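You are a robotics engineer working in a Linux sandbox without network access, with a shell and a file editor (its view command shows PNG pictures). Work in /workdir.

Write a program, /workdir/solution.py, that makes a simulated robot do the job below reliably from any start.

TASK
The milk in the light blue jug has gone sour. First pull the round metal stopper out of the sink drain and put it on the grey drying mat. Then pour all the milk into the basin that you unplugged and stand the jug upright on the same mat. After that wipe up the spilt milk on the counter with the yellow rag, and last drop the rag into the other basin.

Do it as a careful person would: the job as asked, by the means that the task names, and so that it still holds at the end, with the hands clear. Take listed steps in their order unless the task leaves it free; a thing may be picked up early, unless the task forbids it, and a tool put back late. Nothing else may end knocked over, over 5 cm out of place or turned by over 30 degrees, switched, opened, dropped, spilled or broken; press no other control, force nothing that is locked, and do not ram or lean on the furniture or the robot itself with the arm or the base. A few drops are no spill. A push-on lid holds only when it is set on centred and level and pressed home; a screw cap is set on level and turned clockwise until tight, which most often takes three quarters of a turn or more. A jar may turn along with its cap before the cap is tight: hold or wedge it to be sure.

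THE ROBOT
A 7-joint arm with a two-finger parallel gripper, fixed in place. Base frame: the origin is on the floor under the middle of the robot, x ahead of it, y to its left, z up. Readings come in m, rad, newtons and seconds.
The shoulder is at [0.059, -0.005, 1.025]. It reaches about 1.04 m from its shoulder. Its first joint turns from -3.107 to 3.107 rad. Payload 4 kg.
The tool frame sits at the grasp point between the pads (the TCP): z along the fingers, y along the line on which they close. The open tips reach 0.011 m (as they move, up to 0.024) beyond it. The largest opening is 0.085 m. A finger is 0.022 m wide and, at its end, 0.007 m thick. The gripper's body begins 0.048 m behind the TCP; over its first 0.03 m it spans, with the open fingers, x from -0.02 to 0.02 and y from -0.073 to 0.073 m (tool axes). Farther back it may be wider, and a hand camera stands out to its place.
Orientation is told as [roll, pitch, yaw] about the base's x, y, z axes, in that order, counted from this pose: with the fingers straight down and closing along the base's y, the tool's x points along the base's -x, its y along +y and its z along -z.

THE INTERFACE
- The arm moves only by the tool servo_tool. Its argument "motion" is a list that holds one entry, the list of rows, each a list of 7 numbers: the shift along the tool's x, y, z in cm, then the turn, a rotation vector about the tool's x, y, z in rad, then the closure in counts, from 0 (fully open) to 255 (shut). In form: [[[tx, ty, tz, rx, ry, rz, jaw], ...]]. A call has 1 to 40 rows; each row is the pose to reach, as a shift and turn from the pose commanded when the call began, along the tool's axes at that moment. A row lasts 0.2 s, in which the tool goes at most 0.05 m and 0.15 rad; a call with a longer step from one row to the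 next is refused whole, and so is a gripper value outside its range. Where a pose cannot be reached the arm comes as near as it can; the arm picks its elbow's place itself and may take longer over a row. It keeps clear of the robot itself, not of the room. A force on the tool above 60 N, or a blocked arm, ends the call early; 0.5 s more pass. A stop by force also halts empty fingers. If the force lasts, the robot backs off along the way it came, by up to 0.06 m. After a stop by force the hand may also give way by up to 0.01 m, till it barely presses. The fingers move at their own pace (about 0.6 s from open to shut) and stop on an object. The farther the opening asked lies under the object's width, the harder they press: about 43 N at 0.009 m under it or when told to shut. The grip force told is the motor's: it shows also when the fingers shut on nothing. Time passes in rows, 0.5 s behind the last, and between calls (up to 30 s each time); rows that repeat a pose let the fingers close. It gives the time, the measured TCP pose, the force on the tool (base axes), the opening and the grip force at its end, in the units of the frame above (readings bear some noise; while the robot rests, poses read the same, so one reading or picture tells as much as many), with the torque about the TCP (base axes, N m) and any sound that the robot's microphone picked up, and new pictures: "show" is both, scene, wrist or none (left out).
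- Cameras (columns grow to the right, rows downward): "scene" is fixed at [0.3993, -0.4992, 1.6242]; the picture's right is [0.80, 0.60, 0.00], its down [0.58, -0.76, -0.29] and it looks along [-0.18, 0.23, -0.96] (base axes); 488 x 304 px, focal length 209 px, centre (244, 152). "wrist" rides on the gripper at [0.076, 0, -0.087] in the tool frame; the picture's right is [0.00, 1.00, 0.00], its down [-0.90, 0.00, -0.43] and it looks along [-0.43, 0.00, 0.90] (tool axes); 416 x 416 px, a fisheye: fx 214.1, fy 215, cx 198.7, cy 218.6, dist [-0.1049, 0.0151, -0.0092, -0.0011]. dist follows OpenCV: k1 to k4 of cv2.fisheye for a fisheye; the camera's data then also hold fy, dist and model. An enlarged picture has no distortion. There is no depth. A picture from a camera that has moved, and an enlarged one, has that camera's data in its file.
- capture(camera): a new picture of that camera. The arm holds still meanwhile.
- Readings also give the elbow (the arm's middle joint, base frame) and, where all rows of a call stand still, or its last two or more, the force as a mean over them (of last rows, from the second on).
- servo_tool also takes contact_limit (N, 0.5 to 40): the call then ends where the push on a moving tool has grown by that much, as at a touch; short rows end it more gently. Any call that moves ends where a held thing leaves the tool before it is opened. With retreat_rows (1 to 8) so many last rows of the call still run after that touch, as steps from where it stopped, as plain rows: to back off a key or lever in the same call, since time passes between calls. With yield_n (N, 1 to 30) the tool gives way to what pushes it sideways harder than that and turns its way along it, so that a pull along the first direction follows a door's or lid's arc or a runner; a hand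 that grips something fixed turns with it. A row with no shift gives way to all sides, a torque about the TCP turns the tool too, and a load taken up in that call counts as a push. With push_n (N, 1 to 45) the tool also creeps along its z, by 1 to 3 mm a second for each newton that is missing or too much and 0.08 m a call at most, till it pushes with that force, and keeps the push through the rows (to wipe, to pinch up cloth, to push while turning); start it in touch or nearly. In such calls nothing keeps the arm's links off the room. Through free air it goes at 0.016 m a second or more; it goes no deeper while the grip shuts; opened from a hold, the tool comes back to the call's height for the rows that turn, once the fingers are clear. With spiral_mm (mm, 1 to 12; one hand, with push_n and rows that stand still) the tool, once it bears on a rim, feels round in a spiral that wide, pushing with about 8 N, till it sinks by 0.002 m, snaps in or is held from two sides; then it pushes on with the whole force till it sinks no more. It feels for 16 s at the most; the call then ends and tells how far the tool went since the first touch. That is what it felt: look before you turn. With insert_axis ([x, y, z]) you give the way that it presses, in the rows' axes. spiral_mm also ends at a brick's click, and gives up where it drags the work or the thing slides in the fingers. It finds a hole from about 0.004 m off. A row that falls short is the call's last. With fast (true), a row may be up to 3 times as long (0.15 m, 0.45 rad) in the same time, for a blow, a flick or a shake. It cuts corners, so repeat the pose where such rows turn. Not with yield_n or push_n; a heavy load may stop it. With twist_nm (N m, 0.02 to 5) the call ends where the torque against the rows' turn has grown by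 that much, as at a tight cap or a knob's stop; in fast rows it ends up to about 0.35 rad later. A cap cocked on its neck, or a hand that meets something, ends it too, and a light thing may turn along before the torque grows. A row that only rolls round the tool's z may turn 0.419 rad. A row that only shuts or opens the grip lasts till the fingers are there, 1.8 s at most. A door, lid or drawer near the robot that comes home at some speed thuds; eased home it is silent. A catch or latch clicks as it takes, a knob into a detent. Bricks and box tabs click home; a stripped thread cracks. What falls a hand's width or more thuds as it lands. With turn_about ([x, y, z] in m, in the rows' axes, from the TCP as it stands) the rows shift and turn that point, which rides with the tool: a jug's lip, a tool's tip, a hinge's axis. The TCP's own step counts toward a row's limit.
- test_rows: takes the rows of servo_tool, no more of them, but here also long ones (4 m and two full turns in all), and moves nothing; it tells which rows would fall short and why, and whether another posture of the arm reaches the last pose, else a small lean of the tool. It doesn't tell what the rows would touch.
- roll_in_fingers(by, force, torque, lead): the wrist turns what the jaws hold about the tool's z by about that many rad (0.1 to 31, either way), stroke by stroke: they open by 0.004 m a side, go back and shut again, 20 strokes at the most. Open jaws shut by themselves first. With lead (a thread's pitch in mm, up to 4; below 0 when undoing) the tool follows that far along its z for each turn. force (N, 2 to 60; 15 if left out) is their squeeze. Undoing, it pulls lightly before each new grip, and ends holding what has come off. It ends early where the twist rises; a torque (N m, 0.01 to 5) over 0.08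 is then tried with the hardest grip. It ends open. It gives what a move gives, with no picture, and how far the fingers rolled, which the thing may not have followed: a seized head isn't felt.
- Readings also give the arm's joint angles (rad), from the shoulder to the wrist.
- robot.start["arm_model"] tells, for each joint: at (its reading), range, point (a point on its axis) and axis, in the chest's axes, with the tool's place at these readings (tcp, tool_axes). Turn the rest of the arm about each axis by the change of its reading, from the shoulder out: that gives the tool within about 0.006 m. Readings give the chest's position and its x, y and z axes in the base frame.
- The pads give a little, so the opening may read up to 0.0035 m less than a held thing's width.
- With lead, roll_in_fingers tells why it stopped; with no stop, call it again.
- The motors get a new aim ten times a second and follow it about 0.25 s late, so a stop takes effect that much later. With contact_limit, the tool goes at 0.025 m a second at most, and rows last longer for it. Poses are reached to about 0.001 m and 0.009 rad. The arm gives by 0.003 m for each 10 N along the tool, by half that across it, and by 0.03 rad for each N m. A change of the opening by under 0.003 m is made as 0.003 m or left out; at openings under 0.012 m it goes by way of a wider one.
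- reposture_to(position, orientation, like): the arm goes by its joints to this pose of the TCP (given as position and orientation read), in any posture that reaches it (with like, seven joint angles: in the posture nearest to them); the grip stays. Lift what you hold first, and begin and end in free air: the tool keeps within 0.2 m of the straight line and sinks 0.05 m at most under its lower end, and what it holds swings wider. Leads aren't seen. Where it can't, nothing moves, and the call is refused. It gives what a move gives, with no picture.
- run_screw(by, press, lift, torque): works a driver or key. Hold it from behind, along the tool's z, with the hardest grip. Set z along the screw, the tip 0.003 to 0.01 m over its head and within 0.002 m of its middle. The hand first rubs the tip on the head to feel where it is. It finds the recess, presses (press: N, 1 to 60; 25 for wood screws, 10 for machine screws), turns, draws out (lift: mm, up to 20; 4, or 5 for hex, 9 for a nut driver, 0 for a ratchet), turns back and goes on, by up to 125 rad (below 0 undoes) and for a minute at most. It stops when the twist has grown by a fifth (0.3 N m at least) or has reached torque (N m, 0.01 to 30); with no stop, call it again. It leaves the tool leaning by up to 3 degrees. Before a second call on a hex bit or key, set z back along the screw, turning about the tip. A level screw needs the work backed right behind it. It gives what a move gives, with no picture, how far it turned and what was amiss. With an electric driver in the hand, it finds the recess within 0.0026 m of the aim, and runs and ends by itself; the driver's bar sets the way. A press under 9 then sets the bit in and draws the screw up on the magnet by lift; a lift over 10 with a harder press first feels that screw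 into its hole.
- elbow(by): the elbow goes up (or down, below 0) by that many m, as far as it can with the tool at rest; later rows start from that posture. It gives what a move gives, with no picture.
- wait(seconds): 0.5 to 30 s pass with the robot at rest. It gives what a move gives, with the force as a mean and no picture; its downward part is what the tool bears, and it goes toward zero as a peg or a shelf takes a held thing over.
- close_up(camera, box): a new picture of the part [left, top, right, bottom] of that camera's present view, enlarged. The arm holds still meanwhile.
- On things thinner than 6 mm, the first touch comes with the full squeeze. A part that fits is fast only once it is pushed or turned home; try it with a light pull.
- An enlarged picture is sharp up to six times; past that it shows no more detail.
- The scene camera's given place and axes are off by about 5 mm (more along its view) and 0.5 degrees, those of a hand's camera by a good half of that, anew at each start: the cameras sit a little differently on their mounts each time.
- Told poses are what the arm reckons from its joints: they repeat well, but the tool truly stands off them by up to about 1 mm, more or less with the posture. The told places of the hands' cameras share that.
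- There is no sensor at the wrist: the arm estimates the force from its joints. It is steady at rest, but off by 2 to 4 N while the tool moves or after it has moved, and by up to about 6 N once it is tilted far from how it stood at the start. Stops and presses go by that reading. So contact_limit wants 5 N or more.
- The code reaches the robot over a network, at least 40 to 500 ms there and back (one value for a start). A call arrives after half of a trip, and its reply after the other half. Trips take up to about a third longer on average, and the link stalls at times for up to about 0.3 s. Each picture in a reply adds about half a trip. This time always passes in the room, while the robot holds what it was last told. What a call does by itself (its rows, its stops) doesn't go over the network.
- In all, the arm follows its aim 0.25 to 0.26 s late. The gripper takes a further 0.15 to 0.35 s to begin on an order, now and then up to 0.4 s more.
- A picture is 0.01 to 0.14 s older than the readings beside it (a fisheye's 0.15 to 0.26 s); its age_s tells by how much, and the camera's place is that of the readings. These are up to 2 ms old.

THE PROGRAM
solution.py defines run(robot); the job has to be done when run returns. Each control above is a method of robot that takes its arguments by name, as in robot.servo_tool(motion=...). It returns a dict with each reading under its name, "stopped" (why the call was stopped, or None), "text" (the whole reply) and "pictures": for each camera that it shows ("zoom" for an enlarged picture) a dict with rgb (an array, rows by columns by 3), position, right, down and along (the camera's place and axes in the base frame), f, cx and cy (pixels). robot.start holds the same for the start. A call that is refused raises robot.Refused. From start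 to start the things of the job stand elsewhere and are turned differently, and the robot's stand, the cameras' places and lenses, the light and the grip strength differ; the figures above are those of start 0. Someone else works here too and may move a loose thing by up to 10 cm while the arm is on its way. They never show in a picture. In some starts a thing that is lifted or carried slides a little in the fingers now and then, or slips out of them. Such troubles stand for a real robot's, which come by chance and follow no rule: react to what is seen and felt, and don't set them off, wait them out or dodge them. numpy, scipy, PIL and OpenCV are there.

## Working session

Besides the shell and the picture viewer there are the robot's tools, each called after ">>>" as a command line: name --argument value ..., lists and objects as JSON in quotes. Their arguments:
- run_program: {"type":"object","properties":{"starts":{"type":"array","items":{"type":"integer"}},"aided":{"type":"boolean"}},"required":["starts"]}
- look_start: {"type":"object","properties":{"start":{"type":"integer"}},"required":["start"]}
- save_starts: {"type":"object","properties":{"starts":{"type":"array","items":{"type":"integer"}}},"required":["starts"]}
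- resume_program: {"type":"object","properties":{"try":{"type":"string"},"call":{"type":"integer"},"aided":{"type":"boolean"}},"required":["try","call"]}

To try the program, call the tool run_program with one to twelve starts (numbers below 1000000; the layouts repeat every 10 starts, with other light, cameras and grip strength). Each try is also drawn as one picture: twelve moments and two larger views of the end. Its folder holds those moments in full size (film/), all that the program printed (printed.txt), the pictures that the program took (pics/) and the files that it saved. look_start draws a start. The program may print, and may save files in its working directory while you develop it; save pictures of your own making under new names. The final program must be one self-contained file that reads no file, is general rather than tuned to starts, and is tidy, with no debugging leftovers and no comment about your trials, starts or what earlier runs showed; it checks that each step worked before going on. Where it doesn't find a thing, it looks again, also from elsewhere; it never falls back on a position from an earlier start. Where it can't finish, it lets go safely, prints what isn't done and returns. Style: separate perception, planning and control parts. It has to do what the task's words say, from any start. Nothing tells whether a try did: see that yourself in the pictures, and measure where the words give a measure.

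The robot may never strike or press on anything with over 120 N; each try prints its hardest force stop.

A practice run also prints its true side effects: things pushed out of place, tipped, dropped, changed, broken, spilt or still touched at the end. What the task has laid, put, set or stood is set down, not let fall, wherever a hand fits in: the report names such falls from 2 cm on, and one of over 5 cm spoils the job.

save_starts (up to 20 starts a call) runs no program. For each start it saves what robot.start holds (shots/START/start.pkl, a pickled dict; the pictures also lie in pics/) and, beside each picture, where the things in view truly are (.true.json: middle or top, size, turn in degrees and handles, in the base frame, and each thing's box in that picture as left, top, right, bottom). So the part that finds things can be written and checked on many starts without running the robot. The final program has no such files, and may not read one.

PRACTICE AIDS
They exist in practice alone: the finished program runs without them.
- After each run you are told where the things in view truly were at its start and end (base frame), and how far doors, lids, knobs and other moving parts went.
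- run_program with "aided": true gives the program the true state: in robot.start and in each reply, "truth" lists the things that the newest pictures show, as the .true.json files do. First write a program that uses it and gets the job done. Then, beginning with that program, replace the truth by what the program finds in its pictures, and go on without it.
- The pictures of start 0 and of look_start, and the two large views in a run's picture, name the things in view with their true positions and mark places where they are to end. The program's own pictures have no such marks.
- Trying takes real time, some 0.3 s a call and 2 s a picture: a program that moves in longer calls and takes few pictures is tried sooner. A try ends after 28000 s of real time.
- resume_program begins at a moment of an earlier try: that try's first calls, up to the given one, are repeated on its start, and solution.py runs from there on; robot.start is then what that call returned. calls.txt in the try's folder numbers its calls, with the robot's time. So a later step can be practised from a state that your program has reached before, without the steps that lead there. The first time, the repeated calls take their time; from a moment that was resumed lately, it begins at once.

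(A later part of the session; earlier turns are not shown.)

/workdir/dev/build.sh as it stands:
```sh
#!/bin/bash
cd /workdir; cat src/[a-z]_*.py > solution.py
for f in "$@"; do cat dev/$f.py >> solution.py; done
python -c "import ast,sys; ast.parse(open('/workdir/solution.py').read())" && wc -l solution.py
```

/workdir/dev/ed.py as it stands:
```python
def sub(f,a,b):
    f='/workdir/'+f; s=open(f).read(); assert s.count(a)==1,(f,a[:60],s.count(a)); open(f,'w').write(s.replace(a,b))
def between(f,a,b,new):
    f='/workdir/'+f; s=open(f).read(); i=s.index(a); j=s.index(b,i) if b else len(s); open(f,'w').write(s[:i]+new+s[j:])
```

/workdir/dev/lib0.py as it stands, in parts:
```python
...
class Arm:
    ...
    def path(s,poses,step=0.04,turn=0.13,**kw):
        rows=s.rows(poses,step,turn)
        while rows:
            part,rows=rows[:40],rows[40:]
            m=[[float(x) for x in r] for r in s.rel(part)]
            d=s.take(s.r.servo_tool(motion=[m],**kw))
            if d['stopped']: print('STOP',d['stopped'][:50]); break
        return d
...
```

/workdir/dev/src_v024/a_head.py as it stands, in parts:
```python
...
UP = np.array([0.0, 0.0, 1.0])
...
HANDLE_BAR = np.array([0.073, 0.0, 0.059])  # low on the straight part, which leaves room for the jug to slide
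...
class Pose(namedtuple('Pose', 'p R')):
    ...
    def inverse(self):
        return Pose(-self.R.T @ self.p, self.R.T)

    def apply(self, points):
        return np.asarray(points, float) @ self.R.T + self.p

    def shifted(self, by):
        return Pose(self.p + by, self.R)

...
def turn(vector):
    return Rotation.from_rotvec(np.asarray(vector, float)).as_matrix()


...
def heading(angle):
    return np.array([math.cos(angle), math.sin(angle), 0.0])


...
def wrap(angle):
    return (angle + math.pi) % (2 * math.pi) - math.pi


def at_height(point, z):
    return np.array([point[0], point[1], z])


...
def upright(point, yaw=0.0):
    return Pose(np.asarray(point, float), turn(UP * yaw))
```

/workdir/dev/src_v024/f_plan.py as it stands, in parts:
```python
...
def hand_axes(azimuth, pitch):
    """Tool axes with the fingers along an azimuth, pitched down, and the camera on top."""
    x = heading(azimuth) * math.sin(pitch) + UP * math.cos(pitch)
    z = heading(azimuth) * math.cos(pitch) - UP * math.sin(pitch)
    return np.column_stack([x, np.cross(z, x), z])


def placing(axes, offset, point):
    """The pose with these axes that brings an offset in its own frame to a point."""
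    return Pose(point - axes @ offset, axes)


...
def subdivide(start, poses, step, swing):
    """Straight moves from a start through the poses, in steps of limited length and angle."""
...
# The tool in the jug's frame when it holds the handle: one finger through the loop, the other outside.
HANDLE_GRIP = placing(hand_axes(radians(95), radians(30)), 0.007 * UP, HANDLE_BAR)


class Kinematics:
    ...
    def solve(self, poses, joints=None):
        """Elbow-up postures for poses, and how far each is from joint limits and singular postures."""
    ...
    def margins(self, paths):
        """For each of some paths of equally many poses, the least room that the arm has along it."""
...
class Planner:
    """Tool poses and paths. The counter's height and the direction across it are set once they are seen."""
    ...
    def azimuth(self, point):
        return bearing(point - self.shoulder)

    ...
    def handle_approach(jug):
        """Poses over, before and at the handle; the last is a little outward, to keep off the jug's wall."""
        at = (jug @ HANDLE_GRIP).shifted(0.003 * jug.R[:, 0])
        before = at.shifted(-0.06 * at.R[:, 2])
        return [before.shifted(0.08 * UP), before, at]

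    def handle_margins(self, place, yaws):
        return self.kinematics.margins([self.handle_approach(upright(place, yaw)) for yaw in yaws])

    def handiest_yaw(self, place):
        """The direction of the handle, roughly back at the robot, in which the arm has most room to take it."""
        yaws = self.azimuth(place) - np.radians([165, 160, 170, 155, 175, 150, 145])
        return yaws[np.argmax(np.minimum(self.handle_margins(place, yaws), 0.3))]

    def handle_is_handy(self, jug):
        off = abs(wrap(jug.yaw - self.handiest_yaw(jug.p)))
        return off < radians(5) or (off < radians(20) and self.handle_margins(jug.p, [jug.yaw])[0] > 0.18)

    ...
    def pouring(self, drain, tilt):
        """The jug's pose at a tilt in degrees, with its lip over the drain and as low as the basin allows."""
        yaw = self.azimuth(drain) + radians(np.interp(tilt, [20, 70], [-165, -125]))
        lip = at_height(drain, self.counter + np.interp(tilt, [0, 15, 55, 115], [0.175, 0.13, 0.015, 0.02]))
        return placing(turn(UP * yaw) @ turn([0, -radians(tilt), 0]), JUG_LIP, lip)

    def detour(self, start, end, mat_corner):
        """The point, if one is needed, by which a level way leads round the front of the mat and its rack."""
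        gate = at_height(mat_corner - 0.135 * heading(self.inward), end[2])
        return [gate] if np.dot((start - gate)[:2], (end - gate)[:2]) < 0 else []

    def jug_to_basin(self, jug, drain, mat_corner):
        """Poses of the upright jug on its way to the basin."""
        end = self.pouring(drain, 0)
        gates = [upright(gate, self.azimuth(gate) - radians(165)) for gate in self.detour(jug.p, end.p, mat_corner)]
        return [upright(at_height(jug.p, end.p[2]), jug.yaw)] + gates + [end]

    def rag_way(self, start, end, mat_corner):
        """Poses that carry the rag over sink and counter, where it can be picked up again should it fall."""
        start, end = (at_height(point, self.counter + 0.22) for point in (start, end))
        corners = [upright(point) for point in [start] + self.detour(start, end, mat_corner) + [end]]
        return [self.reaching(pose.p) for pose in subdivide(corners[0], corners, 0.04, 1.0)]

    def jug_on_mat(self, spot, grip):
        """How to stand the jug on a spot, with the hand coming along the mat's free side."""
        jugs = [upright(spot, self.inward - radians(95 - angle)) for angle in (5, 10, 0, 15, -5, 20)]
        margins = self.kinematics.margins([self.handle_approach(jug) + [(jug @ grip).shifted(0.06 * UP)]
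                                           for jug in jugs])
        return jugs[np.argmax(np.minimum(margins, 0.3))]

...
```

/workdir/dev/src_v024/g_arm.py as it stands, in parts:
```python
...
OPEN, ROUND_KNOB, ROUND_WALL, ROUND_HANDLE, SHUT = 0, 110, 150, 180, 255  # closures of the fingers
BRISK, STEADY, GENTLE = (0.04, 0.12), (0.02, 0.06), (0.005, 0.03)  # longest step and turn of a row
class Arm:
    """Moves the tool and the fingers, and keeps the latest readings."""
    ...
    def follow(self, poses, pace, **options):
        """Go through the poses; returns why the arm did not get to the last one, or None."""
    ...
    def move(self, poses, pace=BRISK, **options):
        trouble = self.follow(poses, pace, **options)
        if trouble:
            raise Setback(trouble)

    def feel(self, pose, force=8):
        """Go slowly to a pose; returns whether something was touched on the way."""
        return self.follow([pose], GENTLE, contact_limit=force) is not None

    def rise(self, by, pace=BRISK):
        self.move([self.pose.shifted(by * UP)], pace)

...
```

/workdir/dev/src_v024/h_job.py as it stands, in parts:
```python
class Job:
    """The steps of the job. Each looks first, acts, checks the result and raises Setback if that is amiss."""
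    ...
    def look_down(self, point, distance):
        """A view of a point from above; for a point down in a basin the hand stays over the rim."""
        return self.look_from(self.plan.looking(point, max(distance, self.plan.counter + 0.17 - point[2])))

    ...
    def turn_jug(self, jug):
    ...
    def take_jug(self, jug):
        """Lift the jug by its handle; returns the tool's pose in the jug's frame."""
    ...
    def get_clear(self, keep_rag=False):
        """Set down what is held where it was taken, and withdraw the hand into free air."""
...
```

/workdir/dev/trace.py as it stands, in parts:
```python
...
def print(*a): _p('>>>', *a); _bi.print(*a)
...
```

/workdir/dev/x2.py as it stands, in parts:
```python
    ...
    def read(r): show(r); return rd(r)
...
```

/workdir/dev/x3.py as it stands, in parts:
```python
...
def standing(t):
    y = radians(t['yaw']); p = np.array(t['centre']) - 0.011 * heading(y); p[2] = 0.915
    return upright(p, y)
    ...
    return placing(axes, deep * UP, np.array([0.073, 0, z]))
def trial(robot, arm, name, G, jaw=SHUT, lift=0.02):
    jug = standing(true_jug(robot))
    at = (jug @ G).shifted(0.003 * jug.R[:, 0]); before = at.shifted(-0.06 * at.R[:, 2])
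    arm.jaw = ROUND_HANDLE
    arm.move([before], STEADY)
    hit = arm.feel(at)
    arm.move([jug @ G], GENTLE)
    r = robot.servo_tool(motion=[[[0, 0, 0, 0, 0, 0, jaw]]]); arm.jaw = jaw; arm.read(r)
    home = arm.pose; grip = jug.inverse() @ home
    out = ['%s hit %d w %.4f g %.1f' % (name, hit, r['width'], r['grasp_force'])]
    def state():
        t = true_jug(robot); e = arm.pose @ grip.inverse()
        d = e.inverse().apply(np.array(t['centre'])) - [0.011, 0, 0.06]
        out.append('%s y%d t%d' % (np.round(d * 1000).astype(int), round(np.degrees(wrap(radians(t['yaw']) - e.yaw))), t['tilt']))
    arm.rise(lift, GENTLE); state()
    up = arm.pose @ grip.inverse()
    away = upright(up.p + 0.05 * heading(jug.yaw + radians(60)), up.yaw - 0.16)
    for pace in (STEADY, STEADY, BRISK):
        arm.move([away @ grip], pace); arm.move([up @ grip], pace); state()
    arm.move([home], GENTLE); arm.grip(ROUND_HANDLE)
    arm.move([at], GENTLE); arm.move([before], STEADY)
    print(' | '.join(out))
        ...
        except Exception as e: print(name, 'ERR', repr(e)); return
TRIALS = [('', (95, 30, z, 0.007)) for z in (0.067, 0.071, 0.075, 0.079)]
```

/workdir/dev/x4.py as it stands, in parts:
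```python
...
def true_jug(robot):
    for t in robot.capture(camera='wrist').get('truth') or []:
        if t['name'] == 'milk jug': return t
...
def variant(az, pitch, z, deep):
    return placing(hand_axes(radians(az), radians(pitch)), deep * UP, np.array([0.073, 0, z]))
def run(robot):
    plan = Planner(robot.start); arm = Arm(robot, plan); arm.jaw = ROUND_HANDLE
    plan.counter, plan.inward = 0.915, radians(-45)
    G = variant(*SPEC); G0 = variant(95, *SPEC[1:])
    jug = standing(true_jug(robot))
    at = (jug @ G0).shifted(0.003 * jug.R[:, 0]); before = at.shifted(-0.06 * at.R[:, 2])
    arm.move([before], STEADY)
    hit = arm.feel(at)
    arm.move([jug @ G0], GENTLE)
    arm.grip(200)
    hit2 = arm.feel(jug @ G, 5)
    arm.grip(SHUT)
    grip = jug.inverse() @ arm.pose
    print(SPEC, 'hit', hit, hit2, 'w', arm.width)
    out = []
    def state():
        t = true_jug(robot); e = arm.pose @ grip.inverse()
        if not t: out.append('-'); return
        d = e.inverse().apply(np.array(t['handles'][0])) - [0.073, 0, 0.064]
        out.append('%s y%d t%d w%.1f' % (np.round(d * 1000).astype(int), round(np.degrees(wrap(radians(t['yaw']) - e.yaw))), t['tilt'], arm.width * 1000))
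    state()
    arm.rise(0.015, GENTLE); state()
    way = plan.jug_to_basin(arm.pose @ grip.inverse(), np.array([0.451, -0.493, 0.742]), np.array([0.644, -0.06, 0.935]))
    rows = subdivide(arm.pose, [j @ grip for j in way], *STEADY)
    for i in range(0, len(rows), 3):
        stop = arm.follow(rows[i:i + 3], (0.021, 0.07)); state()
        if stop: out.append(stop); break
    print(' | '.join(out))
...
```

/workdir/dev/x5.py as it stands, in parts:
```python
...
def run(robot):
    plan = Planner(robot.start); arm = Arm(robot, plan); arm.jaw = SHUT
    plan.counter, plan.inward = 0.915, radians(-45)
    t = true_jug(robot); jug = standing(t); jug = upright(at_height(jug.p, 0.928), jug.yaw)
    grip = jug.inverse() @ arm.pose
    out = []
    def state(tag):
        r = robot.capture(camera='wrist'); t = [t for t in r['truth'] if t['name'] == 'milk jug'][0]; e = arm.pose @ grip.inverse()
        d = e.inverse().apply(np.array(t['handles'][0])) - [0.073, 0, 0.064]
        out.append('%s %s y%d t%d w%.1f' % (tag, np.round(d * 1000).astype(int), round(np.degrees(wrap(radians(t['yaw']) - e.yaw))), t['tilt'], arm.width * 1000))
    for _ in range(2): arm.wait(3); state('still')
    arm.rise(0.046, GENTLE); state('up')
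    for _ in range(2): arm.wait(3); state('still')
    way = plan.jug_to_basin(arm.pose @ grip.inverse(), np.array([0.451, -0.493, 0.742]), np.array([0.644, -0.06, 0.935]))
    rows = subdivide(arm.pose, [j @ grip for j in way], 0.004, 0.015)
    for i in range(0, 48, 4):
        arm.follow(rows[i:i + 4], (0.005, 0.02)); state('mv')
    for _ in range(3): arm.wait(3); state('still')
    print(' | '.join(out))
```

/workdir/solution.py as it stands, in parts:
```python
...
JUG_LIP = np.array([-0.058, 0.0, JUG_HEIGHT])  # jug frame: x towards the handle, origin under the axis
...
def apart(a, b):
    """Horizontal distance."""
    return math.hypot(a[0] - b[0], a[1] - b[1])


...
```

```bash
cd /workdir; python3 - <<'E'
s=open('dev/x4.py').read()
i=s.index('def run(robot)')
s=s[:i]+'''def run(robot):
    plan = Planner(robot.start); arm = Arm(robot, plan); arm.jaw = ROUND_HANDLE
    plan.counter, plan.inward = 0.915, radians(-45)
    jug = arm.pose @ HANDLE_GRIP.inverse(); jug = upright(jug.p, jug.yaw)
    az, pitch, z, deep, lean = SPEC
    if SPEC[:4] != (95, 30, 0.059, 0.007):
        arm.move([jug @ variant(az, pitch, z, deep)], GENTLE)
    arm.grip(SHUT)
    grip = jug.inverse() @ arm.pose
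    out = [str(SPEC)]
    def state():
        t = true_jug(robot); e = arm.pose @ grip.inverse()
        if not t: out.append('-'); return
        d = e.inverse().apply(np.array(t['handles'][0])) - [0.073, 0, 0.064]
        out.append('%s y%d t%d w%.1f' % (np.round(d * 1000).astype(int), round(np.degrees(wrap(radians(t['yaw']) - e.yaw))), t['tilt'], arm.width * 1000))
    arm.rise(0.015, GENTLE); state()
    way = plan.jug_to_basin(arm.pose @ grip.inverse(), np.array([0.451, -0.493, 0.742]), np.array([0.644, -0.06, 0.935]))
    leaning = placing(turn([radians(lean), 0, 0]), HANDLE_BAR, HANDLE_BAR)
    rows = subdivide(arm.pose, [j @ leaning @ grip for j in way], *STEADY)
    for i in range(0, len(rows), 3):
        stop = arm.follow(rows[i:i + 3], (0.021, 0.07)); state()
        if stop: out.append(stop); break
    print(' | '.join(out))
SPEC = (95, 30, 0.059, 0.007, 0)
'''
open('dev/x6.py','w').write(s)
E
dev/build.sh x6
```

```text
1525 solution.py
```

>>> resume_program --try "025_start90212" --call 78 --aided true

```text
start 90212: the program ran to its end; ended at 174 s after 23 calls; force stops 0; side effects: milk jug is still touched; picture: runs/033_start90212/film.png
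truly, at the start (base frame, m): sink stopper middle [0.451, -0.493, 0.742], turned -45.0 degrees; drying mat middle [0.867, -0.059, 0.917], turned -46.0 degrees; milk jug middle [0.549, 0.107, 0.975], turned -52.0 degrees; washing-up sink middle [0.451, -0.493, 0.811], turned -45.0 degrees; yellow rag middle [0.246, -0.566, 0.915], its own corners [[0.169, -0.528, 0.884], [0.278, -0.639, 0.881], [0.324, -0.602, 0.896], [0.215, -0.49, 0.894]], 47% lying open; disposer sink middle [0.171, -0.772, 0.824], turned -45.0 degrees; loofah scrubber middle [0.33, -0.646, 0.938]
truly, at the end (base frame, m): drying mat middle [0.867, -0.059, 0.917], turned -46.0 degrees; milk jug middle [0.395, -0.452, 1.028], turned 147.0 degrees; washing-up sink middle [0.451, -0.493, 0.811], turned -45.0 degrees; yellow rag middle [0.246, -0.566, 0.915], its own corners [[0.169, -0.528, 0.884], [0.278, -0.639, 0.881], [0.324, -0.602, 0.896], [0.215, -0.49, 0.894]], 47% lying open; disposer sink middle [0.171, -0.772, 0.824], turned -45.0 degrees; loofah scrubber middle [0.33, -0.646, 0.938]; faucet spout middle [0.453, -0.784, 1.008], turned to 33.0 degrees (shut -45.0, open 45.0); faucet lever middle [0.466, -0.783, 1.063], turned to -0.0 degrees (shut 0.0, open 28.0); blue scrub pad middle [0.697, -0.615, 1.013]; sponge caddy middle [0.698, -0.613, 0.967], turned -45.0 degrees; faucet mixer middle [0.533, -0.801, 1.014], turned to 30.0 degrees (shut -40.0, open 40.0)
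truly, parts that move: narrow drawer slides from 0 (shut) to 420 (open) mm: 0 at the start, 0 to 0 on the way, 0 at the end; faucet spout turns from -45 (shut) to 45 (open) degrees: 33 at the start, 33 to 33 on the way, 33 at the end; faucet lever turns from 0 (shut) to 28 (open) degrees: -0 at the start, -0 to -0 on the way, -0 at the end; faucet mixer turns from -40 (shut) to 40 (open) degrees: 30 at the start, 30 to 30 on the way, 30 at the end
(95, 30, 0.059, 0.007, 0) | [0 4 0] y2 t2 w10.9 | [1 4 0] y2 t1 w10.9 | [0 3 0] y2 t1 w10.9 | [0 3 1] y1 t2 w10.9 | [0 3 1] y3 t2 w11.2 | [1 3 0] y2 t2 w11.2 | [0 3 0] y3 t2 w11.2 | [0 4 0] y4 t2 w11.2 | [0 3 0] y3 t2 w11.2 | [0 3 0] y3 t2 w11.2 | [0 4 0] y3 t2 w11.2
```

```bash
cd /workdir; python3 - <<'E'
s=open('dev/x6.py').read()
s=s.replace("arm.jaw = ROUND_HANDLE\n","arm.jaw = SHUT\n").replace("    arm.grip(SHUT)\n","").replace("arm.rise(0.015, GENTLE); state()","state()")
s=s.replace("0.007, 0)\n","0.007, 12)\n")
s=s.replace("""        d = e.inverse().apply(np.array(t['handles'][0])) - [0.073, 0, 0.064]
""","""        d = e.inverse().apply(np.array(t['handles'][0])) - [0.073, 0, 0.064]
        c = e.inverse().apply(np.array(t['centre'])) - [0.011, 0, 0.06]; d = np.r_[d, c]
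""")
open('dev/x7.py','w').write(s)
E
tail -3 dev/x7.py; dev/build.sh x7
```

```text
        if stop: out.append(stop); break
    print(' | '.join(out))
SPEC = (95, 30, 0.059, 0.007, 12)
1525 solution.py
```

>>> resume_program --try "025_start90212" --call 80 --aided true

```text
start 90212: the program ran to its end; ended at 175 s after 23 calls; force stops 0; side effects: milk jug is still touched; picture: runs/034_start90212/film.png
truly, at the start (base frame, m): sink stopper middle [0.451, -0.493, 0.742], turned -45.0 degrees; drying mat middle [0.867, -0.059, 0.917], turned -46.0 degrees; milk jug middle [0.549, 0.107, 0.975], turned -52.0 degrees; washing-up sink middle [0.451, -0.493, 0.811], turned -45.0 degrees; yellow rag middle [0.246, -0.566, 0.915], its own corners [[0.169, -0.528, 0.884], [0.278, -0.639, 0.881], [0.324, -0.602, 0.896], [0.215, -0.49, 0.894]], 47% lying open; disposer sink middle [0.171, -0.772, 0.824], turned -45.0 degrees; loofah scrubber middle [0.33, -0.646, 0.938]
truly, at the end (base frame, m): sink stopper middle [0.644, -0.06, 0.935], turned -16.0 degrees; drying mat middle [0.867, -0.059, 0.917], turned -46.0 degrees; milk jug middle [0.398, -0.444, 1.016], turned 154.0 degrees; washing-up sink middle [0.451, -0.493, 0.811], turned -45.0 degrees; yellow rag middle [0.246, -0.566, 0.915], its own corners [[0.169, -0.528, 0.884], [0.278, -0.639, 0.881], [0.324, -0.602, 0.896], [0.215, -0.49, 0.894]], 47% lying open; disposer sink middle [0.171, -0.772, 0.824], turned -45.0 degrees; loofah scrubber middle [0.33, -0.646, 0.938]; faucet spout middle [0.453, -0.784, 1.008], turned to 33.0 degrees (shut -45.0, open 45.0); faucet lever middle [0.466, -0.783, 1.063], turned to -0.0 degrees (shut 0.0, open 28.0); blue scrub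 pad middle [0.697, -0.615, 1.013]; sponge caddy middle [0.698, -0.613, 0.967], turned -45.0 degrees; faucet mixer middle [0.533, -0.801, 1.014], turned to 30.0 degrees (shut -40.0, open 40.0)
truly, parts that move: narrow drawer slides from 0 (shut) to 420 (open) mm: 0 at the start, 0 to 0 on the way, 0 at the end; faucet spout turns from -45 (shut) to 45 (open) degrees: 33 at the start, 33 to 33 on the way, 33 at the end; faucet lever turns from 0 (shut) to 28 (open) degrees: -0 at the start, -0 to -0 on the way, -0 at the end; faucet mixer turns from -40 (shut) to 40 (open) degrees: 30 at the start, 30 to 30 on the way, 30 at the end
(95, 30, 0.059, 0.007, 12) | [ 0  3 -5  0  2 -8] y1 t3 w10.9 | [-1  3 -5  1 -8 -8] y9 t5 w11.2 | [  0   3  -5   3 -11  -8] y12 t7 w11.2 | [  1   2 -11   2 -10 -13] y10 t7 w10.9 | [  0   2  -9   2 -10 -12] y11 t7 w10.9 | [  0   2 -10   2 -11 -13] y11 t7 w10.9 | [  0   3 -11   2 -10 -13] y11 t7 w10.9 | [  1   2  -9   3 -11 -12] y10 t7 w10.9 | [  1   2 -10   3 -11 -12] y11 t7 w10.9 | [  0   2 -10   3 -11 -13] y11 t7 w10.9 | [  0   2 -10   2 -11 -13] y11 t7 w10.9 | [  1   2 -10   3 -11 -13] y11 t7 w10.9
```

```bash
cd /workdir; python3 - <<'E'
s=open('dev/x3.py').read()
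i=s.index('def trial(');j=s.index('def run(')
s=s[:i]+'''def trial(robot, arm, name, G, lean, loosen):
    jug = standing(true_jug(robot))
    at = (jug @ G).shifted(0.003 * jug.R[:, 0]); before = at.shifted(-0.06 * at.R[:, 2])
    arm.jaw = ROUND_HANDLE
    arm.move([before], STEADY)
    hit = arm.feel(at)
    arm.move([jug @ G], GENTLE)
    arm.grip(SHUT)
    home = arm.pose; grip = jug.inverse() @ home
    out = ['%s hit %d w %.1f' % (name, hit, arm.width * 1000)]
    def state():
        t = true_jug(robot); e = arm.pose @ grip.inverse()
        d = e.inverse().apply(np.array(t['handles'][0])) - [0.073, 0, 0.064]
        out.append('%s y%d t%d w%.1f' % (np.round(d * 1000).astype(int), round(np.degrees(wrap(radians(t['yaw']) - e.yaw))), t['tilt'], arm.width * 1000))
    arm.rise(0.015, GENTLE); state()
    leaning = placing(turn([radians(lean), 0, 0]), HANDLE_BAR, HANDLE_BAR)
    up = jug.shifted(0.04 * UP)
    away = upright(up.p + 0.05 * heading(jug.yaw + radians(60)), up.yaw - 0.16)
    arm.move([up @ leaning @ grip], GENTLE); state()
    for pace in (STEADY, BRISK):
        if loosen:
            arm.grip(loosen); arm.grip(SHUT); state()
        arm.move([away @ leaning @ grip], pace); arm.move([up @ leaning @ grip], pace); state()
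    print(' | '.join(out))
    arm.move([home.shifted(0.02 * UP), home], GENTLE); arm.grip(ROUND_HANDLE)
    arm.move([at], GENTLE); arm.move([before], STEADY)
'''+s[j:]
i=s.index('TRIALS = ')
s=s[:i]+"TRIALS = [('', (95, 30, 0.059, 0.007, 14, 212)), ('', (90, 30, 0.059, 0.005, 14, 212)), ('', (95, 30, 0.079, 0.007, 14, 0)), ('', (95, 30, 0.075, 0.007, 14, 212)), ('', (95, 30, 0.059, 0.007, 0, 212))]\n"
open('dev/x8.py','w').write(s)
E
dev/build.sh x8
```

```text
1534 solution.py
```

>>> resume_program --try "025_start90212" --call 76 --aided true

```text
start 90212: the program ran to its end; ended at 220 s after 52 calls; force stops 0; side effects: none; picture: runs/035_start90212/film.png
truly, at the start (base frame, m): sink stopper middle [0.451, -0.493, 0.742], turned -45.0 degrees; drying mat middle [0.867, -0.059, 0.917], turned -46.0 degrees; milk jug middle [0.549, 0.107, 0.975], turned -52.0 degrees; washing-up sink middle [0.451, -0.493, 0.811], turned -45.0 degrees; yellow rag middle [0.246, -0.566, 0.915], its own corners [[0.169, -0.528, 0.884], [0.278, -0.639, 0.881], [0.324, -0.602, 0.896], [0.215, -0.49, 0.894]], 47% lying open; disposer sink middle [0.171, -0.772, 0.824], turned -45.0 degrees; loofah scrubber middle [0.33, -0.646, 0.938]
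truly, at the end (base frame, m): sink stopper middle [0.644, -0.06, 0.935], turned -16.0 degrees; drying mat middle [0.867, -0.059, 0.917], turned -46.0 degrees; milk jug middle [0.53, 0.032, 0.975], turned 139.0 degrees; washing-up sink middle [0.451, -0.493, 0.811], turned -45.0 degrees; yellow rag middle [0.246, -0.566, 0.915], its own corners [[0.169, -0.528, 0.884], [0.278, -0.639, 0.881], [0.324, -0.602, 0.896], [0.215, -0.49, 0.894]], 47% lying open; disposer sink middle [0.171, -0.772, 0.824], turned -45.0 degrees; glass candle middle [0.665, 0.368, 0.993], turned -45.0 degrees; narrow drawer middle [0.528, 0.296, 0.765], slid to 0.0 (shut 0.0, open 0.42); bamboo dish rack middle [0.927, -0.017, 1.046], turned -46.0 degrees
truly, parts that move: narrow drawer slides from 0 (shut) to 420 (open) mm: 0 at the start, 0 to 0 on the way, 0 at the end
(95, 30, 0.059, 0.007, 14, 212) hit 0 w 10.9 | [ 1 -1  1] y0 t2 w10.9 | [ 0 -1  1] y7 t12 w10.9 | [  1  -4 -14] y-32 t22 w12.7 | [  1  -2 -12] y-37 t20 w11.2 | [  0  -5 -14] y-39 t20 w12.5 | [  1  -3 -11] y-40 t19 w10.9
(90, 30, 0.059, 0.005, 14, 212) hit 0 w 11.2 | [-1  6  1] y2 t2 w10.9 | [-1  8  0] y5 t13 w11.2 | [ -2   6 -20] y-41 t19 w12.7 | [ -1   8 -16] y-44 t18 w10.9 | [ -2   5 -18] y-47 t18 w12.0 | [ -1   6 -15] y-44 t17 w10.9
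 ERR Setback('the arm fell short of a pose')
```

```bash
cd /workdir; python3 - <<'E'
s=open('dev/x8.py').read()
s=s.replace("""    arm.move([home.shifted(0.02 * UP), home], GENTLE); arm.grip(ROUND_HANDLE)
    arm.move([at], GENTLE); arm.move([before], STEADY)
""","""    arm.move([home.shifted(0.02 * UP), home], GENTLE)
    now = standing(true_jug(robot)); fix = FIRST[0] @ now.inverse()
    arm.move([fix @ home], STEADY); arm.grip(ROUND_HANDLE)
    arm.move([fix @ at], GENTLE); arm.move([fix @ before], STEADY)
""").replace("    at = (jug @ G)","    FIRST.append(jug)\n    at = (jug @ G)")
i=s.index('TRIALS = ')
s=s[:i]+"FIRST = []\nTRIALS = [('', (95, 10, 0.059, 0.007, 15, 212)), ('', (95, 15, 0.059, 0.007, 15, 212)), ('', (95, 20, 0.059, 0.007, 20, 212)), ('', (95, 15, 0.07, 0.007, 15, 212)), ('', (95, 20, 0.059, 0.007, 15, 212)), ('', (95, 30, 0.059, 0.007, 24, 212))]\n"
open('dev/x8.py','w').write(s)
E
dev/build.sh x8
```

```text
1538 solution.py
```

>>> resume_program --try "025_start90212" --call 76 --aided true

```text
start 90212: the program ran to its end; ended at 188 s after 24 calls; force stops 0; side effects: milk jug is still touched; picture: runs/036_start90212/film.png
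truly, at the start (base frame, m): sink stopper middle [0.451, -0.493, 0.742], turned -45.0 degrees; drying mat middle [0.867, -0.059, 0.917], turned -46.0 degrees; milk jug middle [0.549, 0.107, 0.975], turned -52.0 degrees; washing-up sink middle [0.451, -0.493, 0.811], turned -45.0 degrees; yellow rag middle [0.246, -0.566, 0.915], its own corners [[0.169, -0.528, 0.884], [0.278, -0.639, 0.881], [0.324, -0.602, 0.896], [0.215, -0.49, 0.894]], 47% lying open; disposer sink middle [0.171, -0.772, 0.824], turned -45.0 degrees; loofah scrubber middle [0.33, -0.646, 0.938]
truly, at the end (base frame, m): sink stopper middle [0.644, -0.06, 0.935], turned -16.0 degrees; drying mat middle [0.867, -0.059, 0.917], turned -46.0 degrees; milk jug middle [0.538, 0.09, 0.975], turned -172.0 degrees; washing-up sink middle [0.451, -0.493, 0.811], turned -45.0 degrees; yellow rag middle [0.246, -0.566, 0.915], its own corners [[0.169, -0.528, 0.884], [0.278, -0.639, 0.881], [0.324, -0.602, 0.896], [0.215, -0.49, 0.894]], 47% lying open; disposer sink middle [0.171, -0.772, 0.824], turned -45.0 degrees; narrow drawer middle [0.528, 0.296, 0.765], slid to 0.0 (shut 0.0, open 0.42); glass candle middle [0.665, 0.368, 0.993], turned -45.0 degrees; bamboo dish rack middle [0.927, -0.017, 1.046], turned -46.0 degrees
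truly, parts that move: narrow drawer slides from 0 (shut) to 420 (open) mm: 0 at the start, 0 to 0 on the way, 0 at the end
(95, 10, 0.059, 0.007, 15, 212) hit 0 w 10.9 | [ 0 -1  1] y0 t2 w10.9 | [ 1 -2 -7] y8 t11 w10.9 | [  2 -17  -7] y-43 t20 w10.4 | [  2 -18  -4] y-43 t20 w10.4 | [  2 -19  -6] y-42 t19 w10.4 | [  2 -19  -6] y-43 t19 w10.4
 ERR Setback('the arm fell short of a pose')
```

```bash
cd /workdir; python3 - <<'E'
s=open('dev/x4.py').read()
i=s.index('def run(robot)')
s=s[:i]+'''def cycle(robot, job, spec, origin):
    global HANDLE_GRIP
    arm, plan = job.arm, job.plan
    az, pitch, z, deep, lean = spec
    HANDLE_GRIP = variant(az, pitch, z, deep)
    jug = standing(true_jug(robot))
    for _ in range(4):
        if plan.handle_is_handy(jug): break
        job.turn_jug(jug); job.look_down(jug.p + 0.1 * UP, 0.21); jug = standing(true_jug(robot))
    grip = job.take_jug(jug)
    jug = (arm.pose @ grip.inverse()).shifted(-0.015 * UP)
    out, last = [], [None]
    def state():
        t = true_jug(robot); e = arm.pose @ grip.inverse()
        d = e.inverse().apply(np.array(t['handles'][0])) - [0.073, 0, 0.064]
        v = np.r_[d[1:] * 1000, np.degrees(wrap(radians(t['yaw']) - e.yaw)), t['tilt']]
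        if last[0] is None: last[0] = v; last.append(v * [1, 1, 0, 0]); return
        if np.abs(v - last[0]).max() > 4: out.append('%d,%d,y%d,t%d' % tuple(np.round(v - last[1]))); last[0] = v
        else: out.append('.')
        return v[2] < -20
    state()
    leaning = placing(turn([radians(lean), 0, 0]), HANDLE_BAR, HANDLE_BAR)
    up = upright(at_height(jug.p, 0.915 + 0.045), jug.yaw)
    away = upright(at_height(origin + 0.09 * heading(radians(-70)), up.p[2]), radians(-160))
    back = upright(at_height(origin, up.p[2]), radians(-146))
    for pose in (up, away, back, away, back, away, back):
        arm.move([pose @ leaning @ grip], STEADY)
        if state(): break
    print(spec[:2] + spec[4:], ' '.join(out))
    down = upright(origin, back.yaw)
    arm.move([back @ leaning @ grip, down.shifted(0.02 * UP) @ grip], STEADY)
    arm.feel(down @ grip, 8); arm.grip(ROUND_HANDLE)
    over, before, at = plan.handle_approach(down)
    arm.move([at], GENTLE); arm.move([before, over], STEADY)
def run(robot):
    job = Job(robot); job.arm.jaw = ROUND_HANDLE
    job.plan.counter, job.plan.inward = 0.915, radians(-45)
    job.recheck_jug = lambda jug: standing(true_jug(robot))
    job.check_grip = lambda grip: grip
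    origin = standing(true_jug(robot)).p
    job.arm.rise(0.08)
    for spec in SPECS:
        try: cycle(robot, job, spec, origin)
        except Setback as e:
            print('setback', e); job.get_clear(); job.look_down(origin + 0.1 * UP, 0.21)
        except Exception as e:
            print('ERR', repr(e)); return
SPECS = [(95, 30, 0.059, 0.007, 14), (95, 18, 0.059, 0.007, 14), (95, 30, 0.059, 0.007, 0)] * 10
'''
open('dev/x9.py','w').write(s)
E
dev/build.sh x9
```

```text
1549 solution.py
```

>>> resume_program --try "025_start90212" --call 76 --aided true

```text
start 90212: the program ran to its end; ended at 1252 s after 904 calls; force stops 0; side effects: none; picture: runs/037_start90212/film.png
truly, at the start (base frame, m): sink stopper middle [0.451, -0.493, 0.742], turned -45.0 degrees; drying mat middle [0.867, -0.059, 0.917], turned -46.0 degrees; milk jug middle [0.549, 0.107, 0.975], turned -52.0 degrees; washing-up sink middle [0.451, -0.493, 0.811], turned -45.0 degrees; yellow rag middle [0.246, -0.566, 0.915], its own corners [[0.169, -0.528, 0.884], [0.278, -0.639, 0.881], [0.324, -0.602, 0.896], [0.215, -0.49, 0.894]], 47% lying open; disposer sink middle [0.171, -0.772, 0.824], turned -45.0 degrees; loofah scrubber middle [0.33, -0.646, 0.938]
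truly, at the end (base frame, m): sink stopper middle [0.644, -0.06, 0.935], turned -16.0 degrees; drying mat middle [0.867, -0.059, 0.917], turned -46.0 degrees; milk jug middle [0.536, 0.114, 0.975], turned -145.0 degrees; washing-up sink middle [0.451, -0.493, 0.811], turned -45.0 degrees; yellow rag middle [0.246, -0.566, 0.915], its own corners [[0.169, -0.528, 0.884], [0.278, -0.639, 0.881], [0.324, -0.602, 0.896], [0.215, -0.49, 0.894]], 47% lying open; disposer sink middle [0.171, -0.772, 0.824], turned -45.0 degrees; glass candle middle [0.665, 0.368, 0.993], turned -45.0 degrees; narrow drawer middle [0.528, 0.296, 0.765], slid to 0.0 (shut 0.0, open 0.42)
truly, parts that move: narrow drawer slides from 0 (shut) to 420 (open) mm: 0 at the start, 0 to 0 on the way, 0 at the end
(95, 30, 14) 0,0,y7,t11 . . . . . .
(95, 18, 14) 0,0,y10,t10 . -1,-5,y10,t10 . . . 1,-11,y13,t10
(95, 30, 0) . . . . . . .
(95, 30, 14) 0,0,y8,t11 -1,-6,y9,t9 . -2,-11,y10,t6 . . .
(95, 18, 14) 1,-1,y10,t10 . . . . . .
(95, 30, 0) . . . . . . .
(95, 30, 14) 1,0,y8,t11 . . . . . .
(95, 18, 14) 0,-1,y11,t10 . . . . . .
(95, 30, 0) . . . . . . .
(95, 30, 14) 1,0,y8,t11 . 1,-5,y9,t9 . . . .
(95, 18, 14) 1,0,y10,t10 . . . . . .
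(95, 30, 0) . 0,-8,y-42,t25
(95, 30, 14) 0,-1,y7,t12 . . -2,-8,y8,t8 . . .
(95, 18, 14) 1,-1,y10,t10 . . . . . .
(95, 30, 0) . . . . . . .
(95, 30, 14) -1,-6,y10,t6 -3,-10,y6,t3 . . . . .
(95, 18, 14) 0,-1,y11,t10 . . . . . .
(95, 30, 0) . . . . . . .
(95, 30, 14) 1,0,y8,t11 . . . . . .
(95, 18, 14) 1,0,y10,t10 . . . . . .
(95, 30, 0) . -1,-5,y-4,t3 . . . . .
(95, 30, 14) 0,0,y8,t11 . . . . . .
(95, 18, 14) 0,0,y11,t9 . . . . . .
(95, 30, 0) . . . . . . .
(95, 30, 14) 0,0,y8,t11 . . . . . .
(95, 18, 14) 0,0,y10,t10 . . . . . .
(95, 30, 0) . . . . . . .
(95, 30, 14) 1,0,y8,t11 . . . . . .
(95, 18, 14) 1,-1,y10,t9 . . . . . .
(95, 30, 0) . . -1,-7,y2,t3 . . . .
```

```bash
cd /workdir; python3 - <<'E'
import sys; sys.path.insert(0,'dev')
from ed import sub, between
sub('src/f_plan.py','''HANDLE_GRIP = placing(hand_axes(radians(95), radians(30)), 0.007 * UP, HANDLE_BAR)
''','''HANDLE_GRIP = placing(hand_axes(radians(95), radians(18)), 0.007 * UP, HANDLE_BAR)


def leaning(jug, share=1.0):
    """The jug leant towards the hand: should it slide, it swings against the finger in the loop, not off it."""
    return jug @ placing(turn([share * radians(14), 0, 0]), HANDLE_BAR, HANDLE_BAR)
''')
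sub('src/f_plan.py','''        return placing(turn(UP * yaw) @ turn([0, -radians(tilt), 0]), JUG_LIP, lip)
''','''        jug = placing(turn(UP * yaw) @ turn([0, -radians(tilt), 0]), JUG_LIP, lip)
        return leaning(jug, np.interp(tilt, [20, 60], [1, 0]))
''')
sub('src/f_plan.py','''        """Poses of the upright jug on its way to the basin."""
        end = self.pouring(drain, 0)
        gates = [upright(gate, self.azimuth(gate) - radians(165)) for gate in self.detour(jug.p, end.p, mat_corner)]
        return [upright(at_height(jug.p, end.p[2]), jug.yaw)] + gates + [end]
''','''        """Poses of the jug on its way to the basin."""
        end = self.pouring(drain, 0)
        gates = [upright(gate, self.azimuth(gate) - radians(165)) for gate in self.detour(jug.p, end.p, mat_corner)]
        return [leaning(pose) for pose in [upright(at_height(jug.p, end.p[2]), jug.yaw)] + gates] + [end]
''')
E
dev/build.sh; ls shots | head -30 | tr '\n' ' '; cat > dev/k5.py <<'E'
import sys,pickle,glob,json,importlib.util,numpy as np
from math import radians
def load(f):
    sp=importlib.util.spec_from_file_location('m',f); m=importlib.util.module_from_spec(sp); sp.loader.exec_module(m); return m
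L={0:((.502,.153),(.38,-.493),-45,(.538,-.084),(.625,-.191)),1:((.239,.554),(.617,.12),0,(.478,.458),(.623,.436)),2:((.549,.107),(.451,-.493),-45,(.644,-.06),(.736,-.165)),
3:((.312,.562),(.717,.02),0,(.536,.424),(.682,.416)),4:((.52,.197),(.451,-.422),-45,(.631,-.126),(.72,-.23)),5:((.224,.686),(.617,.22),0,(.54,.552),(.685,.546)),
6:((.405,.192),(.38,-.422),-45,(.533,-.094),(.623,-.212)),7:((.225,.475),(.617,-.08),0,(.438,.341),(.572,.323)),8:((.276,.624),(.617,.12),0,(.449,.501),(.595,.491)),9:((.215,.422),(.567,-.13),0,(.439,.275),(.579,.265))}
start=pickle.load(open(sorted(glob.glob('shots/*/start.pkl'))[0],'rb'))
for name in ('dev/solution_v024.py','solution.py'):
    m=load(name); print(name)
    lean=getattr(m,'leaning',lambda j:j)
    for k,(jp,dr,inw,st,sp) in L.items():
        plan=m.Planner(start); plan.counter=.915; plan.inward=radians(inw); G=m.HANDLE_GRIP
        place=np.r_[jp,.915]; drain=np.r_[dr,.745]; yaw=plan.handiest_yaw(place); jug=m.upright(place,yaw)
        def mg(poses):
            rows=m.subdivide(poses[0],poses,.03,.1); j=None; least=9; w=9; far=0
            for r in rows:
                j,room=plan.kinematics.solve([r],j); least=min(least,room[0]); wr=r.p-.31*r.R[:,2]
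                w=min(w,m.apart(wr,plan.shoulder)); far=max(far,np.linalg.norm(wr-plan.shoulder))
            return '%.2f/%.2f-%.2f'%(least,w,far)
        way=plan.jug_to_basin(jug.shifted([0,0,.015]),drain,np.r_[st,.935]); jm=plan.jug_on_mat(np.r_[sp,.919],G)
        print(k,'yaw %.0f'%np.degrees(m.wrap(yaw-plan.azimuth(place))),'take',mg(plan.handle_approach(jug)),'carry',mg([j@G for j in way]),'pour',mg([plan.pouring(drain,t)@G for t in range(0,116,5)]),
          'tomat',mg([plan.pouring(drain,0)@G,lean(jm.shifted([0,0,.055]))@G,lean(jm.shifted([0,0,.02]))@G,jm@G]),'off',mg(plan.handle_approach(jm)[::-1]))
E
python3 dev/k5.py
```

```text
1496 solution.py
0 1 10 11 12 13 14 15 16 17 18 19 2 3 4 5 6 7 8 9 dev/solution_v024.py
0 yaw -160 take 0.38/0.36-0.43 carry 0.31/0.30-0.46 pour 0.41/0.43-0.53 tomat 0.34/0.33-0.46 off 0.17/0.29-0.37
1 yaw -155 take 0.32/0.43-0.48 carry 0.33/0.40-0.47 pour 0.05/0.41-0.52 tomat 0.54/0.42-0.48 off 0.44/0.41-0.46
2 yaw -165 take 0.33/0.41-0.48 carry 0.44/0.38-0.49 pour 0.42/0.47-0.57 tomat 0.48/0.41-0.49 off 0.33/0.37-0.43
3 yaw -155 take 0.35/0.46-0.51 carry 0.36/0.42-0.52 pour 0.20/0.49-0.59 tomat 0.58/0.46-0.52 off 0.48/0.43-0.48
4 yaw -160 take 0.38/0.38-0.45 carry 0.44/0.37-0.45 pour 0.35/0.42-0.52 tomat 0.37/0.39-0.45 off 0.31/0.36-0.43
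5 yaw -155 take 0.31/0.54-0.58 carry 0.32/0.44-0.57 pour 0.04/0.44-0.54 tomat 0.51/0.44-0.59 off 0.71/0.53-0.58
6 yaw -160 take 0.23/0.30-0.39 carry 0.31/0.30-0.42 pour 0.34/0.38-0.49 tomat 0.34/0.33-0.42 off 0.16/0.29-0.37
7 yaw -155 take 0.32/0.36-0.43 carry 0.35/0.32-0.44 pour 0.15/0.41-0.51 tomat 0.43/0.35-0.44 off 0.27/0.33-0.39
8 yaw -155 take 0.33/0.50-0.54 carry 0.30/0.40-0.53 pour 0.05/0.41-0.52 tomat 0.54/0.42-0.50 off 0.52/0.44-0.49
9 yaw -155 take 0.28/0.32-0.40 carry 0.29/0.29-0.41 pour 0.14/0.37-0.48 tomat 0.31/0.32-0.41 off 0.16/0.28-0.36
solution.py
0 yaw -160 take 0.18/0.37-0.41 carry 0.01/0.32-0.44 pour 0.41/0.37-0.48 tomat -0.01/0.30-0.44 off 0.13/0.28-0.31
1 yaw -145 take 0.20/0.37-0.40 carry -0.13/0.38-0.46 pour 0.15/0.35-0.46 tomat 0.15/0.41-0.43 off 0.50/0.39-0.43
2 yaw -160 take 0.25/0.39-0.43 carry 0.16/0.39-0.48 pour 0.49/0.40-0.51 tomat 0.18/0.40-0.48 off 0.32/0.37-0.41
3 yaw -145 take 0.27/0.40-0.42 carry -0.09/0.41-0.50 pour 0.24/0.43-0.54 tomat 0.24/0.44-0.50 off 0.52/0.41-0.45
4 yaw -155 take 0.23/0.36-0.40 carry 0.15/0.37-0.43 pour 0.38/0.36-0.46 tomat 0.16/0.40-0.43 off 0.30/0.37-0.41
5 yaw -145 take 0.29/0.47-0.49 carry -0.06/0.45-0.55 pour 0.11/0.38-0.48 tomat 0.11/0.45-0.55 off 0.77/0.51-0.55
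6 yaw -170 take 0.01/0.37-0.43 carry -0.03/0.32-0.40 pour 0.25/0.32-0.43 tomat -0.03/0.30-0.40 off 0.11/0.27-0.31
7 yaw -145 take 0.13/0.31-0.34 carry -0.14/0.31-0.42 pour 0.25/0.34-0.45 tomat 0.22/0.34-0.42 off 0.26/0.31-0.35
8 yaw -145 take 0.28/0.43-0.46 carry -0.15/0.41-0.48 pour 0.15/0.35-0.46 tomat 0.15/0.43-0.46 off 0.59/0.42-0.46
9 yaw -155 take -0.01/0.32-0.37 carry -0.22/0.31-0.39 pour 0.24/0.31-0.42 tomat 0.12/0.29-0.39 off 0.12/0.27-0.31
```

```bash
cd /workdir; cat > dev/k6.py <<'E'
exec(open('dev/k5.py').read().split("for name in")[0])
m=load('solution.py'); plan=m.Planner(start); print(plan.kinematics.limits.round(2).tolist())
for net,pitch in ((4,18),(10,24),(16,30)):
    G=m.placing(m.hand_axes(radians(95),radians(pitch)),.007*m.UP,m.HANDLE_BAR); print('pitch',pitch)
    for r in (.42,.48,.55,.62,.72):
        out=[]
        for az in (-50,-10,30,70):
            p=plan.shoulder+r*m.heading(radians(az)); p[2]=.915+.056
            yaws=np.array([165,155,145,135])
            j,room=plan.kinematics.solve([m.leaning(m.upright(p,radians(az-y)))@G for y in yaws])
            lim=plan.kinematics.limits; which=np.argmin(np.minimum(j-lim[:,0],lim[:,1]-j),1)
            out.append(' '.join('%5.2f:%d'%(a,b+1) for a,b in zip(room,which)))
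        print('  r',r,' | '.join(out))
E
python3 dev/k6.py
```

```text
[[-3.05, 3.05], [-2.2, 2.2], [-3.05, 3.05], [0.03, 2.53], [-3.05, 3.05], [-2.04, 2.04], [-3.05, 3.05]]
pitch 18
  r 0.42  0.23:7  0.11:7 -0.04:7 -0.23:7 |  0.13:7  0.04:7 -0.08:7 -0.24:7 |  0.01:6 -0.04:7 -0.13:7 -0.26:7 | -0.24:6 -0.18:6 -0.22:7 -1.84:4
  r 0.48  0.34:7  0.23:7  0.09:7 -0.09:7 |  0.22:6  0.18:7  0.07:7 -0.05:7 |  0.02:6  0.10:6  0.06:7 -0.02:7 | -0.24:6 -0.17:6 -0.10:6 -0.05:6
  r 0.55  0.44:6  0.36:7  0.22:7  0.05:7 |  0.25:6  0.34:7  0.23:7  0.11:7 |  0.04:6  0.14:6  0.23:6  0.18:7 | -0.20:6 -0.11:6 -0.02:6  0.08:6
  r 0.62  0.47:6  0.50:7  0.35:7  0.17:7 |  0.28:6  0.41:6  0.37:7  0.25:7 |  0.08:6  0.20:6  0.31:6  0.34:7 | -0.15:6 -0.04:6  0.08:6  0.20:6
  r 0.72  0.51:6  0.68:6  0.54:7  0.35:7 |  0.34:6  0.49:6  0.57:7  0.43:7 |  0.16:6  0.30:6  0.43:6  0.53:7 | -0.02:6  0.10:6  0.23:6  0.38:6
pitch 24
  r 0.42  0.31:7  0.22:7  0.06:4 -0.11:4 |  0.22:7  0.16:7  0.07:4 -0.10:4 |  0.11:6  0.09:7  0.03:7 -0.10:4 | -0.12:6 -0.04:6 -0.04:7 -1.66:4
  r 0.48  0.42:7  0.33:7  0.19:4  0.02:4 |  0.30:6  0.28:7  0.20:4  0.03:4 |  0.11:6  0.22:6  0.19:7  0.04:4 | -0.12:6 -0.02:6  0.08:6  0.04:4
  r 0.55  0.51:6  0.46:7  0.33:7  0.19:7 |  0.33:6  0.42:7  0.34:7  0.21:4 |  0.14:6  0.26:6  0.35:7  0.22:4 | -0.09:6  0.02:6  0.15:6  0.22:4
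  r 0.62  0.54:6  0.59:7  0.45:7  0.29:7 |  0.36:6  0.50:6  0.47:7  0.35:7 |  0.17:6  0.31:6  0.44:6  0.41:4 | -0.05:6  0.08:6  0.22:6  0.38:6
  r 0.72  0.56:6  0.75:6  0.65:7  0.46:7 |  0.40:6  0.57:6  0.66:7  0.53:7 |  0.23:6  0.38:6  0.54:6  0.61:7 |  0.05:6  0.19:6  0.34:6  0.51:6
pitch 30
  r 0.42  0.40:7  0.26:4  0.09:4 -0.07:4 |  0.32:7  0.27:4  0.10:4 -0.06:4 |  0.20:6  0.21:7  0.11:4 -0.06:4 | -0.00:6  0.10:6  0.11:4 -1.51:4
  r 0.48  0.51:7  0.39:4  0.22:4  0.06:4 |  0.38:6  0.39:7  0.23:4  0.07:4 |  0.21:6  0.34:6  0.23:4  0.08:4 |  0.00:6  0.12:6  0.24:4  0.08:4
  r 0.55  0.57:6  0.56:7  0.39:4  0.24:4 |  0.41:6  0.52:7  0.40:4  0.24:4 |  0.23:6  0.37:6  0.41:4  0.25:4 |  0.02:6  0.15:6  0.31:6  0.26:4
  r 0.62  0.60:6  0.69:7  0.58:7  0.43:4 |  0.43:6  0.59:6  0.58:7  0.44:4 |  0.25:6  0.41:6  0.57:6  0.45:4 |  0.05:6  0.20:6  0.36:6  0.46:4
  r 0.72  0.61:6  0.81:6  0.78:7  0.61:7 |  0.45:6  0.64:6  0.77:7  0.66:7 |  0.29:6  0.46:6  0.64:6  0.71:7 |  0.12:6  0.27:6  0.45:6  0.64:6
```

```bash
cd /workdir; python3 - <<'E'
import sys; sys.path.insert(0,'dev')
from ed import sub, between
sub('src/f_plan.py','radians(95), radians(18))','radians(95), radians(26))')
sub('src/f_plan.py','''        return self.kinematics.margins([self.handle_approach(upright(place, yaw)) for yaw in yaws])
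''','''        jugs = [upright(place, yaw) for yaw in yaws]
        return self.kinematics.margins([self.handle_approach(jug) for jug in jugs])
''') if 0 else None
between('src/f_plan.py','    def jug_to_basin','    def rag_way','''    def carrying(self, point):
        """The leaning jug at a point, turned so that the arm has room."""
        jugs = [leaning(upright(point, self.azimuth(point) - radians(angle))) for angle in (160, 155, 165, 150, 145)]
        return jugs[np.argmax(np.minimum(self.kinematics.solve([jug @ HANDLE_GRIP for jug in jugs])[1], 0.25))]

    def jug_to_basin(self, jug, drain, mat_corner):
        """Poses of the jug on its way to the basin."""
        end = self.pouring(drain, 0)
        points = [at_height(jug.p, end.p[2])] + self.detour(jug.p, end.p, mat_corner)
        return [self.carrying(point) for point in points] + [end]

''')
E
dev/build.sh; sed -i "s/for name in ('dev\/solution_v024.py','solution.py')/for name in ('solution.py',)/" dev/k5.py; python3 dev/k5.py
```

```text
1501 solution.py
solution.py
0 yaw -160 take 0.32/0.36-0.43 carry 0.15/0.32-0.45 pour 0.47/0.41-0.51 tomat 0.12/0.31-0.45 off 0.19/0.29-0.35
1 yaw -150 take 0.33/0.40-0.45 carry 0.22/0.34-0.43 pour 0.11/0.39-0.50 tomat 0.27/0.42-0.45 off 0.46/0.40-0.45
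2 yaw -160 take 0.36/0.39-0.45 carry 0.30/0.37-0.48 pour 0.48/0.45-0.55 tomat 0.21/0.39-0.48 off 0.35/0.36-0.42
3 yaw -150 take 0.38/0.43-0.47 carry 0.29/0.35-0.50 pour 0.26/0.47-0.57 tomat 0.35/0.44-0.50 off 0.49/0.42-0.47
4 yaw -160 take 0.33/0.39-0.45 carry 0.30/0.37-0.44 pour 0.41/0.40-0.50 tomat 0.19/0.38-0.44 off 0.35/0.36-0.42
5 yaw -150 take 0.37/0.51-0.54 carry 0.20/0.44-0.49 pour 0.09/0.42-0.52 tomat 0.24/0.45-0.57 off 0.72/0.53-0.57
6 yaw -165 take 0.14/0.33-0.41 carry 0.10/0.32-0.40 pour 0.39/0.36-0.47 tomat 0.10/0.31-0.40 off 0.19/0.28-0.35
7 yaw -150 take 0.31/0.34-0.39 carry 0.06/0.30-0.43 pour 0.20/0.39-0.49 tomat 0.33/0.34-0.43 off 0.30/0.32-0.38
8 yaw -150 take 0.37/0.47-0.51 carry 0.20/0.36-0.45 pour 0.11/0.39-0.50 tomat 0.27/0.43-0.48 off 0.54/0.43-0.48
9 yaw -150 take 0.20/0.29-0.36 carry -0.04/0.28-0.40 pour 0.20/0.35-0.46 tomat 0.19/0.30-0.40 off 0.20/0.28-0.34
```

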